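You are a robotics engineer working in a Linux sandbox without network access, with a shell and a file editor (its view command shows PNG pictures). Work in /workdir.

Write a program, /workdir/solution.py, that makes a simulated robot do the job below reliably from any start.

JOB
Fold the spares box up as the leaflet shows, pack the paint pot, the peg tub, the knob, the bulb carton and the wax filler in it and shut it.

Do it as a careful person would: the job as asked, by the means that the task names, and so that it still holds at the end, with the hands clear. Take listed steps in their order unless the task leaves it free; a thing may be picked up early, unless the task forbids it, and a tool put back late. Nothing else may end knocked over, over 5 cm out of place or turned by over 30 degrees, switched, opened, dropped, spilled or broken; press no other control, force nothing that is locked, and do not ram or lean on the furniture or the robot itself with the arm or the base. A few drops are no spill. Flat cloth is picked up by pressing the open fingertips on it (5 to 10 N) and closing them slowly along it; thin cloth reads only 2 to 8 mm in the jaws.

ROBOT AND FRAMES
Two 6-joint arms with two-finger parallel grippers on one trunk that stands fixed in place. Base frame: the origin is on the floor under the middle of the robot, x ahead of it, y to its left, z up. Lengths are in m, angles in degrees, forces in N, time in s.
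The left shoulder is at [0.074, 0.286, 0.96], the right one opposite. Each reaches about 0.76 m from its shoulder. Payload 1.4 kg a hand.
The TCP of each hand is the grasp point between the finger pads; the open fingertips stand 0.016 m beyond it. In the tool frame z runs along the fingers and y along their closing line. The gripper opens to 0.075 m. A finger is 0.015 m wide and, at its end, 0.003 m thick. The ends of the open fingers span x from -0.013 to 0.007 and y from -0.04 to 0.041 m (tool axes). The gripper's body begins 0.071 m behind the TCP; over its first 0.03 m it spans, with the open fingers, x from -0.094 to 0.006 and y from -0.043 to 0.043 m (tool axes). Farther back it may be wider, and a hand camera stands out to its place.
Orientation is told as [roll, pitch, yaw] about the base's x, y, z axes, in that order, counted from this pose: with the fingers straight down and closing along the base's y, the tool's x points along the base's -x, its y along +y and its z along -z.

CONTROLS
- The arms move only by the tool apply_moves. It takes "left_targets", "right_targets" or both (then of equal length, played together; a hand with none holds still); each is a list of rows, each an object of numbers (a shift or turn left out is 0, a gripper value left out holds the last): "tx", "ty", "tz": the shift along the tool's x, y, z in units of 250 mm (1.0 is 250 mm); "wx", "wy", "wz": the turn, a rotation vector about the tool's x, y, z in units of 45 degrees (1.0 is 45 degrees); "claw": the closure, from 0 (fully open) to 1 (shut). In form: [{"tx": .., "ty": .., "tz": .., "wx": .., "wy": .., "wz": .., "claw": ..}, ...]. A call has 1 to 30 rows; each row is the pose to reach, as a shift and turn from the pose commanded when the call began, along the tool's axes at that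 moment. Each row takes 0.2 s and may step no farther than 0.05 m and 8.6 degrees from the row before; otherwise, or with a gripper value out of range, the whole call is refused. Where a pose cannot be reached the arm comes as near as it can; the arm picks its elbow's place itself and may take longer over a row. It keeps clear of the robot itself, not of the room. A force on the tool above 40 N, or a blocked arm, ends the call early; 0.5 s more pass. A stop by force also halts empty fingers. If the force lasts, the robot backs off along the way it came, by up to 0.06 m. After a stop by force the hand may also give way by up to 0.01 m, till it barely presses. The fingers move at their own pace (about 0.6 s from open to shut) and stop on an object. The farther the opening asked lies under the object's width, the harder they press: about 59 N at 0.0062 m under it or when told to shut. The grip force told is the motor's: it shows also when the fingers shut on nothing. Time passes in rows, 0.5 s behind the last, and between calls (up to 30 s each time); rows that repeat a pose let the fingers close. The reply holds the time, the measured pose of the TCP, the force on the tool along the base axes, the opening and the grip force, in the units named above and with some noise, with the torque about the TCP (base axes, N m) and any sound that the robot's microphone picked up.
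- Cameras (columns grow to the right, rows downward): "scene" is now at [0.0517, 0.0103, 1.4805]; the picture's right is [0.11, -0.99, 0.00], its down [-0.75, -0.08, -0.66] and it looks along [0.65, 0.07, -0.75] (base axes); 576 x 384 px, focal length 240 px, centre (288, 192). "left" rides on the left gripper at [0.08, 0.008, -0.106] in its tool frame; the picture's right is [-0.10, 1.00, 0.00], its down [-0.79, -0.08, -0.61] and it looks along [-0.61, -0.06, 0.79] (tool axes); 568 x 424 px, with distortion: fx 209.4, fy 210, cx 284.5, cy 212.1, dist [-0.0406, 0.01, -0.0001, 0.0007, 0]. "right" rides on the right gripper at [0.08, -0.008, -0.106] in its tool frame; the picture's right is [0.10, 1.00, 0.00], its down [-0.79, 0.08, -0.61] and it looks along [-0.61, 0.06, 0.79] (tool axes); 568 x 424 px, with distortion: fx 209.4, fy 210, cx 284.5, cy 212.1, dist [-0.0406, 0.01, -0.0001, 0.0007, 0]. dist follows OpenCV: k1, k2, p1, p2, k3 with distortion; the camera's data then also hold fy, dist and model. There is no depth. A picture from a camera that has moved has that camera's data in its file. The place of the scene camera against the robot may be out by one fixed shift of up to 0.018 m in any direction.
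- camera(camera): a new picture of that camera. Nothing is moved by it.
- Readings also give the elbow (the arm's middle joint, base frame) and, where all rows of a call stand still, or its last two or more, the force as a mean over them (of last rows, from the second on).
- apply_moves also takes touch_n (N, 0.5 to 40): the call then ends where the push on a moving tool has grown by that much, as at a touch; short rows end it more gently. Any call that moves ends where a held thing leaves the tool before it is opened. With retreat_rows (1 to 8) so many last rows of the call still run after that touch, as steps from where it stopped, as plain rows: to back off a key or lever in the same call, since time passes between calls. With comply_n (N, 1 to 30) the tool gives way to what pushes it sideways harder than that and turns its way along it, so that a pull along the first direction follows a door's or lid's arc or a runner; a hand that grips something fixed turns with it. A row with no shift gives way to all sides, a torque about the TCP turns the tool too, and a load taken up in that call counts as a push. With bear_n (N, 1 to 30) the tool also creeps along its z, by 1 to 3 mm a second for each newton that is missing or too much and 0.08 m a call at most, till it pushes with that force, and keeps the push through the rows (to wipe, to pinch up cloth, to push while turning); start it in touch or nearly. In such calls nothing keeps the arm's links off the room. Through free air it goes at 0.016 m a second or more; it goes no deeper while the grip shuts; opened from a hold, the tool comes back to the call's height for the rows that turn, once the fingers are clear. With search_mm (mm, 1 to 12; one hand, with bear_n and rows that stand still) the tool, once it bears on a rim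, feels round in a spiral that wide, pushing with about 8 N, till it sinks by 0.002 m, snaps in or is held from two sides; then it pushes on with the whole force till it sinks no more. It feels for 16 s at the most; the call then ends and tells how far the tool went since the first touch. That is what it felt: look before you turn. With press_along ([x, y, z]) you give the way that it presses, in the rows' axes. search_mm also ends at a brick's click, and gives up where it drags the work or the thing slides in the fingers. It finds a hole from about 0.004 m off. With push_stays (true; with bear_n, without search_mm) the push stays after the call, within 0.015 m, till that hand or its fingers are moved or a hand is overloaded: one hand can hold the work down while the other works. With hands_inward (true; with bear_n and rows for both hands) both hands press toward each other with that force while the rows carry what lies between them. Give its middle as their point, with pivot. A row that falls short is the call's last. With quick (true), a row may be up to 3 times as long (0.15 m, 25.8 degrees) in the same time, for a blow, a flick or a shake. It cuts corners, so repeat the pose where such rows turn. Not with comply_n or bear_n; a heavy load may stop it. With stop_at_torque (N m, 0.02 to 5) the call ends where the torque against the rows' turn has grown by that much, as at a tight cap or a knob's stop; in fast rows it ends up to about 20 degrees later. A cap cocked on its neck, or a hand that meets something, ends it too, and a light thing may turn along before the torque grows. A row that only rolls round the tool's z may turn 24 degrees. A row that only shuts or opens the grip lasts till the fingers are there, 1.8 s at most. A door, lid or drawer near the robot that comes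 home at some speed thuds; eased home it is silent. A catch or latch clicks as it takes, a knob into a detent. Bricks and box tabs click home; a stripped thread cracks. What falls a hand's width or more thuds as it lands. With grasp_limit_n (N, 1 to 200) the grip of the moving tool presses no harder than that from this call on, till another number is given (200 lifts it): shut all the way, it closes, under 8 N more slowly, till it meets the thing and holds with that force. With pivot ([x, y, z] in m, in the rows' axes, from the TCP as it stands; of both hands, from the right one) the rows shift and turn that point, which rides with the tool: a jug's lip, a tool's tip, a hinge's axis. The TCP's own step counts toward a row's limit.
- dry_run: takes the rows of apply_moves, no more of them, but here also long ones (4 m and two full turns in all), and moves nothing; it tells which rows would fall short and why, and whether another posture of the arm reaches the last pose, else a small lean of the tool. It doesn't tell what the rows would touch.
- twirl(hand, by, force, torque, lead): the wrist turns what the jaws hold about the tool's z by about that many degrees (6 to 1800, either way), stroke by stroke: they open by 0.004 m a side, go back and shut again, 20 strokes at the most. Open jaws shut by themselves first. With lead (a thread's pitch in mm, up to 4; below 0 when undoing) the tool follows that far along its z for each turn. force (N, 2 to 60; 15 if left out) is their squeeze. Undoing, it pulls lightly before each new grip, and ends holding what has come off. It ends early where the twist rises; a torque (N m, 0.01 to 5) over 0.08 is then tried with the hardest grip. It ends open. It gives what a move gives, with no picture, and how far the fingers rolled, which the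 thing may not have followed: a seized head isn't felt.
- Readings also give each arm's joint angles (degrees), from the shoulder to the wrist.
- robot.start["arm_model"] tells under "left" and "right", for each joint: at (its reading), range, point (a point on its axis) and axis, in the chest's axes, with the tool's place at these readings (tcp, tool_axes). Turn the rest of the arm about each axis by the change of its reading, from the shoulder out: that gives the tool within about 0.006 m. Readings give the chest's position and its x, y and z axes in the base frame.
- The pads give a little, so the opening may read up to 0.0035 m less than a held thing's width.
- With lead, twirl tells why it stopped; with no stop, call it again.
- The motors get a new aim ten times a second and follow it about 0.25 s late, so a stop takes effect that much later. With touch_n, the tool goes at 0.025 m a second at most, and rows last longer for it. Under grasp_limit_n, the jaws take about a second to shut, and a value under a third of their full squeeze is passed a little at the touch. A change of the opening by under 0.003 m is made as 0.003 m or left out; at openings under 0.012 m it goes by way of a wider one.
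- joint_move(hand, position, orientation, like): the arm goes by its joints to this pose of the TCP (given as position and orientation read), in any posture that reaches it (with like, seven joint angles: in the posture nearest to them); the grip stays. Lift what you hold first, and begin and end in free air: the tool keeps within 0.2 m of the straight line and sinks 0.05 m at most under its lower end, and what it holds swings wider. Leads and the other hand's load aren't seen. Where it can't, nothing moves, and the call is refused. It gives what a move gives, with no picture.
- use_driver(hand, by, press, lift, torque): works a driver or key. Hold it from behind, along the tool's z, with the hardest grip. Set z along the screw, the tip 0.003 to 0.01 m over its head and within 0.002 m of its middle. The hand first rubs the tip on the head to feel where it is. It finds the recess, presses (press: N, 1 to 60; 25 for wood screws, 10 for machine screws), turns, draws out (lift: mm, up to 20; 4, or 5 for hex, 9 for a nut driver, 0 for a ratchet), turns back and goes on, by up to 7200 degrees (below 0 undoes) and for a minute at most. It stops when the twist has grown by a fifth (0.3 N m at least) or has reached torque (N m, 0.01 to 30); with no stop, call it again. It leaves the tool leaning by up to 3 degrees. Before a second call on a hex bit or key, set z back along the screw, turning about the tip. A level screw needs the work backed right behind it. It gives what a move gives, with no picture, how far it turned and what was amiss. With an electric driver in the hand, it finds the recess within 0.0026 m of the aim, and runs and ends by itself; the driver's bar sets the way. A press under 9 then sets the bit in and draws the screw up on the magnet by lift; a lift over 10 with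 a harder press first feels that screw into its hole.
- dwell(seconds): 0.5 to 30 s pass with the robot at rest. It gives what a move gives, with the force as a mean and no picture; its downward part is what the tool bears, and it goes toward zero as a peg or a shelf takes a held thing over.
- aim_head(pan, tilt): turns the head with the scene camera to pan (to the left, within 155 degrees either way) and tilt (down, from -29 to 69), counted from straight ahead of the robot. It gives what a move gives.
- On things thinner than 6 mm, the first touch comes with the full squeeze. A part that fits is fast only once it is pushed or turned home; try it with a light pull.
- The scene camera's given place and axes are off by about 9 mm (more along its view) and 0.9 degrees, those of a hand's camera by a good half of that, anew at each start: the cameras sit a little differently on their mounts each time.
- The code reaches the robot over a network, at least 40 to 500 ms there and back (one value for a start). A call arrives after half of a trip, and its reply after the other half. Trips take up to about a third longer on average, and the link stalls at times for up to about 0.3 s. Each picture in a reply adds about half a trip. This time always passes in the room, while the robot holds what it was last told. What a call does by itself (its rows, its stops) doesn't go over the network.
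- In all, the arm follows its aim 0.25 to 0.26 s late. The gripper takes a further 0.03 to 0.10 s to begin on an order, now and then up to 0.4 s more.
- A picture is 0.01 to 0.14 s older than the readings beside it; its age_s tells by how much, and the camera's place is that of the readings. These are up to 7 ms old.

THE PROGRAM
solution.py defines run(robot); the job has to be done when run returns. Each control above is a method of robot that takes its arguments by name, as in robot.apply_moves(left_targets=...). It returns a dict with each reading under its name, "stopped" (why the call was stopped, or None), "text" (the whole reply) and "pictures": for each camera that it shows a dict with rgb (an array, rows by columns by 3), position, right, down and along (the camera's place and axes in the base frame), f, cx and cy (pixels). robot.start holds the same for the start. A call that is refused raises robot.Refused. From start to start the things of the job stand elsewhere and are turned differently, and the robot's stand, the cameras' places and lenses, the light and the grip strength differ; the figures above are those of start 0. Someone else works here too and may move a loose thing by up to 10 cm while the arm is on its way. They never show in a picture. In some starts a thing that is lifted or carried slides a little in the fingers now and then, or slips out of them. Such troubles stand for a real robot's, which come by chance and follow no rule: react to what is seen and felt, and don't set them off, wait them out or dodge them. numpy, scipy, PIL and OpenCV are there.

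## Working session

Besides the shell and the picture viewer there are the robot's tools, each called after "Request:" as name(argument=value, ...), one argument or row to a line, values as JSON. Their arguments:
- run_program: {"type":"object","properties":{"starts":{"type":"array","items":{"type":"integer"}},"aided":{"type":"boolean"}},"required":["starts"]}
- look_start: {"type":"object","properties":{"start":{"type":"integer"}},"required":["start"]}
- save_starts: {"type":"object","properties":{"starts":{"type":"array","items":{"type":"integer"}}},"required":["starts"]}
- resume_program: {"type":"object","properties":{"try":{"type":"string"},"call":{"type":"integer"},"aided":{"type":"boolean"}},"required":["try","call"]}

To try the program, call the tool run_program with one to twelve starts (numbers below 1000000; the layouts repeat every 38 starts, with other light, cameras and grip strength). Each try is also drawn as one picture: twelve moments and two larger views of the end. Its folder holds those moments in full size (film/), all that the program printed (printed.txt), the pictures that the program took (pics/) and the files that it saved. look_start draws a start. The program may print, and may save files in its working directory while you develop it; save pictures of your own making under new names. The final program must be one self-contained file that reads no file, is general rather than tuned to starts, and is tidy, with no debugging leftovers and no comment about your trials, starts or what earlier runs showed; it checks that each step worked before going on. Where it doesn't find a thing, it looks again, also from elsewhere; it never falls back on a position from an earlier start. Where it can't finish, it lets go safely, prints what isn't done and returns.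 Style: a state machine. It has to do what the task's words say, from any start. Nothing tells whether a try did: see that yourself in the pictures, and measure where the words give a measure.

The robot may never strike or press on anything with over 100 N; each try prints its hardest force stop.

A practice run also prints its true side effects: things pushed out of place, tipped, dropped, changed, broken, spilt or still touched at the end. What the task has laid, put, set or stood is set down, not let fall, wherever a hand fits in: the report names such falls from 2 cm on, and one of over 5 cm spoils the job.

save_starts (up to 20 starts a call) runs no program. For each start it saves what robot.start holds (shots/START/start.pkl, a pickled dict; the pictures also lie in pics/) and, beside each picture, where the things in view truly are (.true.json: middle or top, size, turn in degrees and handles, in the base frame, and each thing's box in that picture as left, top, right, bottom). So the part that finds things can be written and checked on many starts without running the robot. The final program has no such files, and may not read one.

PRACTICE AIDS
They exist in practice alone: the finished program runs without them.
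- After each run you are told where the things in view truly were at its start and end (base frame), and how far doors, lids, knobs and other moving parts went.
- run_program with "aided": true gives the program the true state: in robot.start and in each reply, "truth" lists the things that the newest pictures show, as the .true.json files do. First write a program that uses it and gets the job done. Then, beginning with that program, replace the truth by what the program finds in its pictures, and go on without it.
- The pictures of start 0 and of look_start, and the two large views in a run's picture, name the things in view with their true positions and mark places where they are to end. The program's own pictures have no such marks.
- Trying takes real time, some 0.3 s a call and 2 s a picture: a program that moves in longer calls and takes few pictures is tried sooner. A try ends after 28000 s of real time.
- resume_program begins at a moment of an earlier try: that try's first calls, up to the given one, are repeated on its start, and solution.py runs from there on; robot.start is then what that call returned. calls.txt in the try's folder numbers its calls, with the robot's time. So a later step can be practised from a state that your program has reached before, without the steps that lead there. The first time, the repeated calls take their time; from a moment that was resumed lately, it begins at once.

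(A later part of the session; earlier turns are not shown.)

```bash
cd /workdir; ls; wc -l src/*
```

```text
dev
log.txt
pics
runs
shots
solution.py
src
start0
tmp
  230 src/1_geometry.py
  123 src/2_box.py
  288 src/3_vision.py
  208 src/4_rig.py
  188 src/5_plan.py
  281 src/6_folds.py
 1318 total
```

```bash
cd /workdir; cat src/1_geometry.py src/2_box.py
```

```text
"""Fold the spares box as the leaflet shows, pack the five spares in it and shut it.

Lengths are in metres and angles in degrees; a pose is a 4 x 4 matrix. There are three frames:
  work frame  the robot's base frame, lowered so that z = 0 is the table top
  box frame   the middle of the box's floor, x towards the lid, y towards its left side
  hand frame  the tool's axes, midway between the fingertips
"""
import itertools

import cv2
import numpy as np
from numpy.linalg import inv, norm
from scipy.optimize import least_squares, minimize
from scipy.spatial.transform import Rotation

X, Y, Z = np.eye(3)
LEFT, RIGHT = 1, -1
DOWN = np.diag([-1.0, 1.0, -1.0, 1.0])  # a hand with its fingers straight down, closing along y
TABLE_GUESS = 0.74  # a common bench height; calibration measures the rest


class Setback(Exception):
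    """A step did not go as it should. The hands let go and the job is looked at afresh."""


# ---------------------------------------------------------------------------------------------
# Poses
# ---------------------------------------------------------------------------------------------

def shift(x=0.0, y=0.0, z=0.0):
    offset = np.stack(np.broadcast_arrays(x, y, z), -1)
    pose = np.tile(np.eye(4), offset.shape[:-1] + (1, 1))
    pose[..., :3, 3] = offset
    return pose


def turn(axis, degrees, about=(0.0, 0.0, 0.0)):
    angle = np.radians(degrees)[..., None, None]
    skew = np.cross(np.eye(3), axis)
    rotation = np.eye(3) + np.sin(angle) * skew + (1 - np.cos(angle)) * (skew @ skew)
    pose = np.tile(np.eye(4), np.shape(degrees) + (1, 1))
    pose[..., :3, :3] = rotation
    pose[..., :3, 3] = about - rotation @ about
    return pose


def placed(x, y, yaw):
    """A pose flat on the table."""
    return shift(x, y) @ turn(Z, yaw)


def place_of(pose):
    """The x, y and yaw of a pose that is flat on the table."""
    return np.array([pose[0, 3], pose[1, 3], np.degrees(np.arctan2(pose[1, 0], pose[0, 0]))])


def pose_from(vector):
    """A pose from a shift and a rotation vector in radians."""
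    pose = shift(*vector[:3])
    pose[:3, :3] = Rotation.from_rotvec(vector[3:]).as_matrix()
    return pose


def vector_from(pose):
    return np.r_[pose[:3, 3], Rotation.from_matrix(pose[:3, :3]).as_rotvec()]


def carry(pose, points):
    """Points given in a pose's frame, in the frame that the pose is given in."""
    return points @ np.swapaxes(pose[..., :3, :3], -1, -2) + pose[..., None, :3, 3]


def raised(pose, height):
    return shift(z=height) @ pose


def backed(pose, distance):
    """A hand pose drawn back along the fingers."""
    return pose @ shift(z=-distance)


def span(first, last, step=8.0):
    return np.linspace(first, last, int(np.ceil(abs(last - first) / step)) + 1)


def wrap(degrees, period=360.0):
    return (degrees + period / 2) % period - period / 2


def unit(vectors):
    return vectors / (norm(vectors, axis=-1, keepdims=True) + 1e-12)


def cos_sin(degrees):
    return np.cos(np.radians(degrees)), np.sin(np.radians(degrees))


# ---------------------------------------------------------------------------------------------
# The arms
# ---------------------------------------------------------------------------------------------

FULL_GAP = 0.075
TIP_FROM_TCP = shift(z=0.016)
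UPPER_ARM, FOREARM, FOREARM_DROP, WRIST = 0.264, 0.245, 0.06, 0.074
TIP_FROM_WRIST = np.array([0.044, 0.0, 0.1823])
WRIST_TO_TOOL = np.array([[0, 0, 1, 0], [0, 1, 0, 0], [-1, 0, 0, 0], [0, 0, 0, 1.0]])
JOINT_RANGE = np.array([[-148, -88, 2, -88, 2, -118], [173, 118, 175, 88, 178, 118.0]])
BEAM_FRONT, BEAM_TOP, FOOT_TOP = 0.177, 0.875 - TABLE_GUESS, 0.99 - TABLE_GUESS
METRES_PER_DEGREE = 0.0025  # weighs the room left in a joint against a clearance

# Balls (x, y, z, radius) in the hand frame: the gripper's body, the wrist and the camera.
HAND_BALLS = np.array([
    [-0.020, -0.022, -0.108, 0.028], [-0.020, 0.022, -0.108, 0.028],
    [-0.068, -0.022, -0.108, 0.028], [-0.068, 0.022, -0.108, 0.028],
    [-0.044, 0.0, -0.150, 0.035], [-0.044, 0.0, -0.195, 0.038],
    [0.040, 0.0, -0.130, 0.012], [0.085, 0.0, -0.128, 0.026]])
# One finger: x, distance outward from its pad, z, radius.
FINGER_BALLS = np.array([
    [-0.001, 0.001, -0.003, 0.004], [-0.005, 0.002, -0.015, 0.007], [0.0, 0.003, -0.032, 0.007],
    [-0.022, 0.004, -0.032, 0.009], [-0.002, 0.008, -0.058, 0.010], [-0.042, 0.008, -0.058, 0.012]])

# The errors of an arm's readings, with the mean and spread expected of each.
ERROR_MEAN = np.r_[[0] * 6, 0, 2, 2, 5, 5, 12, 0, 0, -0.0035, 0, -0.017, 0, [0] * 6]
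ERROR_SPREAD = np.r_[[2.3] * 6,  # joint offsets
                     0.1, 4, 4, 5, 6, 6,  # sag, in degrees for each metre of the hand's lever
                     [0.006] * 3, 0.01, 0.01, 0.001,  # the arm's foot
                     [0.005] * 3, [0.006] * 3]  # the camera's mount


def hand_balls(gap):
    fingers = [FINGER_BALLS * [1, way, 1, 1] + [0, way * gap / 2, 0, 0] for way in (1, -1)]
    return np.vstack(fingers + [HAND_BALLS])


class Arm:
    """Closed-form kinematics of one arm, and what lies between its readings and the truth."""

    def __init__(self, side):
        self.side = side
        self.name = 'left' if side == LEFT else 'right'
        self.foot = np.array([0.06, 0.3 * side, 0.96 - TABLE_GUESS])
        self.axes = np.array([-side * Z, Y, Y, Y, side * Z, -side * Z])
        self.set_errors(ERROR_MEAN, np.eye(4))

    def set_errors(self, errors, stand):
        self.offsets, self.sag = errors[:6], errors[6:12]
        self.stand = stand @ shift(*self.foot) @ pose_from(errors[12:18]) @ shift(*-self.foot)
        self.mount = pose_from(errors[18:])

    def links(self, joints):
        """The frames of the six joints, and that of the hand."""
        seats = (shift(*self.foot), shift(x=0.02), shift(z=UPPER_ARM),
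                 shift(FOREARM, 0, FOREARM_DROP), shift(x=WRIST), WRIST_TO_TOOL)
        angles = np.moveaxis(joints - np.array([0, 0, 90, 0, 90, 0]), -1, 0)
        frames, frame = [], np.eye(4)
        for seat, axis, angle in zip(seats, self.axes, angles):
            frame = frame @ seat @ turn(axis, angle)
            frames.append(frame)
        return frames + [frame @ shift(*TIP_FROM_WRIST)]

    def solve(self, pose):
        """The joint angles for a hand pose, and how far the arm is from full stretch."""
        wrist = pose[..., :3, 3] - pose[..., :3, :3] @ TIP_FROM_WRIST - self.foot
        ahead = unit(wrist * [1, 1, 0])
        across = np.cross(Z, ahead)
        tool_x, fingers = pose[..., :3, 0], pose[..., :3, 2]
        dip = np.arctan2(-fingers[..., 2], (fingers * ahead).sum(-1))
        swing = np.arcsin(np.clip((fingers * across).sum(-1), -1, 1))
        out = (wrist * ahead).sum(-1) - 0.02 - WRIST * np.cos(dip)
        up = wrist[..., 2] + WRIST * np.sin(dip)
        a, b, c = UPPER_ARM, np.hypot(FOREARM, FOREARM_DROP), np.hypot(out, up)
        at_shoulder = np.arccos(np.clip((a * a + c * c - b * b) / (2 * a * c), -1, 1))
        at_elbow = np.arccos(np.clip((a * a + b * b - c * c) / (2 * a * b), -1, 1))
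        shoulder = np.pi / 2 - np.arctan2(up, out) - at_shoulder
        elbow = np.pi / 2 + np.arctan2(FOREARM_DROP, FOREARM) - at_elbow
        unrolled = -ahead * np.sin(dip)[..., None] - Z * np.cos(dip)[..., None]
        roll = np.arctan2((tool_x * np.cross(fingers, unrolled)).sum(-1),
                          (tool_x * unrolled).sum(-1))
        joints = [-self.side * np.arctan2(ahead[..., 1], ahead[..., 0]), shoulder,
                  elbow + np.pi / 2, dip - shoulder - elbow, np.pi / 2 + self.side * swing,
                  -self.side * roll]
        return np.degrees(np.stack(joints, -1)), a + b - c

    def misreading(self, joints):
        """By how much the joints truly stand off these readings."""
        *frames, hand = self.links(joints)
        weight = carry(hand, np.array([[-0.03, 0.0, -0.126]]))[..., 0, :]
        levers = [np.cross(weight - frame[..., :3, 3], frame[..., :3, :3] @ axis)[..., 2]
                  for frame, axis in zip(frames, self.axes)]
        return self.offsets + self.sag * np.stack(levers, -1)

    def true_pose(self, joints):
        return self.stand @ self.links(joints + self.misreading(joints))[-1]

    def joints_for(self, pose):
        """The readings at which the hand truly is at a pose."""
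        joints = self.solve(inv(self.stand) @ pose)[0]
        return joints - self.misreading(joints - self.offsets)

    def reach(self, pose):
        """Rough readings for a pose, and the room that is left in the joints and in stretch."""
        joints, stretch = self.solve(inv(self.stand) @ pose)
        joints = joints - self.offsets
        to_stop = np.minimum(joints - JOINT_RANGE[0], JOINT_RANGE[1] - joints).min(-1)
        return joints, np.minimum(to_stop * METRES_PER_DEGREE, 1.5 * stretch)

    def balls(self, joints):
        """The middles and radii of balls that cover the hand and the forearm."""
        frames = self.links(joints)
        hand = np.vstack([[0.0, 0.0, -0.02, 0.02], HAND_BALLS])
        forearm = np.array([[0.0, 0, 0, 0.055], [0.08, 0, 0.055, 0.04], [0.16, 0, 0.06, 0.035],
                            [FOREARM, 0, FOREARM_DROP, 0.04]])
        middles = [carry(frames[-1], hand[:, :3]), carry(frames[2], forearm[:, :3])]
        return np.concatenate(middles, -2), np.r_[hand[:, 3], forearm[:, 3]]


def trunk_clearance(middles, radii):
    """How far balls are from the beam that carries the arms and from the arms' feet."""
    x, y, z = np.moveaxis(middles, -1, 0)
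    beam = np.hypot(np.maximum(x - BEAM_FRONT, 0), np.maximum(z - BEAM_TOP, 0))
    foot = np.hypot(np.maximum(np.hypot(x - 0.06, abs(y) - 0.3) - 0.075, 0),
                    np.maximum(z - FOOT_TOP, 0))
    return (np.minimum(beam, foot) - radii).min(-1)


def ball_clearance(middles, radii, other_middles, other_radii):
    apart = norm(middles[..., :, None, :] - other_middles[..., None, :, :], axis=-1)
    return (apart - radii[:, None] - other_radii).min((-1, -2))


# ---------------------------------------------------------------------------------------------
# The box: flat panels on creases
# ---------------------------------------------------------------------------------------------

CARD = 0.0028
SIDE_Y, EAR_X, WALL_X, LID_X, FLAP_X, WING_Y = 0.1065, 0.0731, 0.0766, 0.1237, 0.267, 0.1018
WALL_HEIGHT = 0.0472
SIDE_NAME = {LEFT: 'left', RIGHT: 'right'}


def both_halves(half):
    return half + [(x, -y) for x, y in reversed(half)]


def blank_panels():
    """Rows of name, parent, a point on the crease, the crease's axis and the flat outline."""
    rows = [
        ('floor', None, (0, 0), Z, both_halves([(-WALL_X, SIDE_Y), (WALL_X, SIDE_Y)])),
        ('front wall', 'floor', (-WALL_X, 0), Y, both_halves([(-0.1236, 0.107), (-WALL_X, 0.107)])),
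        ('wall top', 'front wall', (-0.1236, 0), Y,
         both_halves([(-0.1304, 0.1035), (-0.1236, 0.1035)])),
        ('inner wall', 'wall top', (-0.1304, 0), Y,
         both_halves([(-0.1765, 0.101), (-0.1304, 0.1035)])),
        ('back wall', 'floor', (WALL_X, 0), -Y, both_halves([(WALL_X, 0.107), (LID_X, 0.107)])),
        ('lid', 'back wall', (LID_X, 0), -Y, both_halves([(LID_X, WING_Y), (FLAP_X, WING_Y)])),
        ('lid flap', 'lid', (FLAP_X, 0), -Y, both_halves([(FLAP_X, 0.0965), (0.3056, 0.087)]))]
    for side, name in SIDE_NAME.items():
        for part, parent, (x, y), axis, outline in (
                ('side', 'floor', (0, SIDE_Y), side * X,
                 [(-EAR_X, SIDE_Y), (-EAR_X, 0.1537), (EAR_X, 0.1537), (EAR_X, SIDE_Y)]),
                ('front ear', f'{name} side', (-EAR_X, 0), Y,
                 [(-0.134, 0.11), (-0.134, 0.142), (-0.1144, 0.1518), (-EAR_X, 0.1518),
                  (-EAR_X, 0.11)]),
                ('back ear', f'{name} side', (EAR_X, 0), -Y,
                 [(EAR_X, 0.11), (EAR_X, 0.1518), (0.1076, 0.1518), (0.126, 0.142), (0.126, 0.11)]),
                ('lid wing', 'lid', (0, WING_Y), side * X,
                 [(0.1283, WING_Y), (0.1326, 0.115), (0.144, 0.126), (0.171, 0.141),
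                  (0.244, 0.141), (0.2594, WING_Y)])):
            outline = [(u, side * v) for u, v in outline][::side]
            rows.append((f'{name} {part}', parent, (x, side * y), axis, outline))
    return rows


class Blank:
    """The cut of the blank, with points along the panels' edges for matching to pictures."""

    def __init__(self):
        self.names, parents, points, axes, outlines = zip(*blank_panels())
        self.parents = [None if name is None else self.names.index(name) for name in parents]
        self.pivots = np.array([(x, y, CARD / 2) for x, y in points])
        self.axes = np.array(axes)
        self.carried_by = np.eye(len(self.names), dtype=bool)
        self.borders = np.tile([0.0, 0.0, -1.0], (len(self.names), 6, 1))
        self.corners, edges = [], []
        for panel, outline in enumerate(outlines):
            if panel:
                self.carried_by[panel] |= self.carried_by[self.parents[panel]]
            corners = np.array([(x, y, CARD / 2) for x, y in outline])
            self.corners.append(corners)
            for k, (start, end) in enumerate(zip(corners, np.roll(corners, -1, 0))):
                outward = np.cross(Z, unit(end - start))
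                self.borders[panel, k] = [*outward[:2], -outward @ start]
                count = int(norm(end - start) / 0.006)
                edges += [(panel, start + (end - start) * (i + 0.5) / count, outward)
                          for i in range(count)]
        self.edge_panels, self.edge_points, self.edge_outward = map(np.array, zip(*edges))

    def beyond(self, flat):
        """How far points (panels, points, 3), each in its panel's frame, are outside of it."""
        lines = self.borders
        return (flat[..., :2] @ np.swapaxes(lines[..., :2], 1, 2) + lines[:, None, :, 2]).max(-1)


BLANK = Blank()


class Box:
    """Where the box lies and how far each crease is folded."""

    def __init__(self, pose, angles=None):
        self.pose = pose
        self.angles = dict.fromkeys(BLANK.names, 0.0) | (angles or {})

    def changed(self, angles=None, pose=None):
        return Box(self.pose if pose is None else pose, self.angles | (angles or {}))

    def frames(self):
        """For each panel, the pose that takes it from the flat blank to where it is."""
        frames = [self.pose]
        for panel, name in list(enumerate(BLANK.names))[1:]:
            fold = turn(BLANK.axes[panel], self.angles[name], BLANK.pivots[panel])
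            frames.append(frames[BLANK.parents[panel]] @ fold)
        return np.array(frames)

    def frame(self, name):
        return self.frames()[BLANK.names.index(name)]

    def edges(self):
        """Points on the panels' edges, the way out of the panel there, and its normal."""
        frames = self.frames()[BLANK.edge_panels]
        points = carry(frames, BLANK.edge_points[:, None])[:, 0]
        outward = np.einsum('nij,nj->ni', frames[:, :3, :3], BLANK.edge_outward)
        return points, outward, frames[:, :3, 2]

    def clearance(self, middles, radii):
        """How far balls (..., balls, 3) are from the card."""
        flat = carry(inv(self.frames()), middles.reshape(-1, 3))
        apart = np.hypot(np.maximum(BLANK.beyond(flat), 0), flat[..., 2] - CARD / 2).min(0)
        return (apart.reshape(middles.shape[:-1]) - radii - CARD / 2).min(-1)

    def first_hit(self, eye, points):
        """The panel that each ray from the eye through a point meets first (-1: none), and
        how far along the way to that point."""
        to_flat = inv(self.frames())
        origin = carry(to_flat, eye[None])
        rays = carry(to_flat, points) - origin
        along = (CARD / 2 - origin[..., 2]) / (rays[..., 2] + 1e-12)
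        inside = BLANK.beyond(origin + rays * along[..., None]) < CARD / 2
        along = np.where(inside & (along > 0), along, np.inf)
        nearest = along.min(0)
        return np.where(np.isfinite(nearest), along.argmin(0), -1), nearest
```

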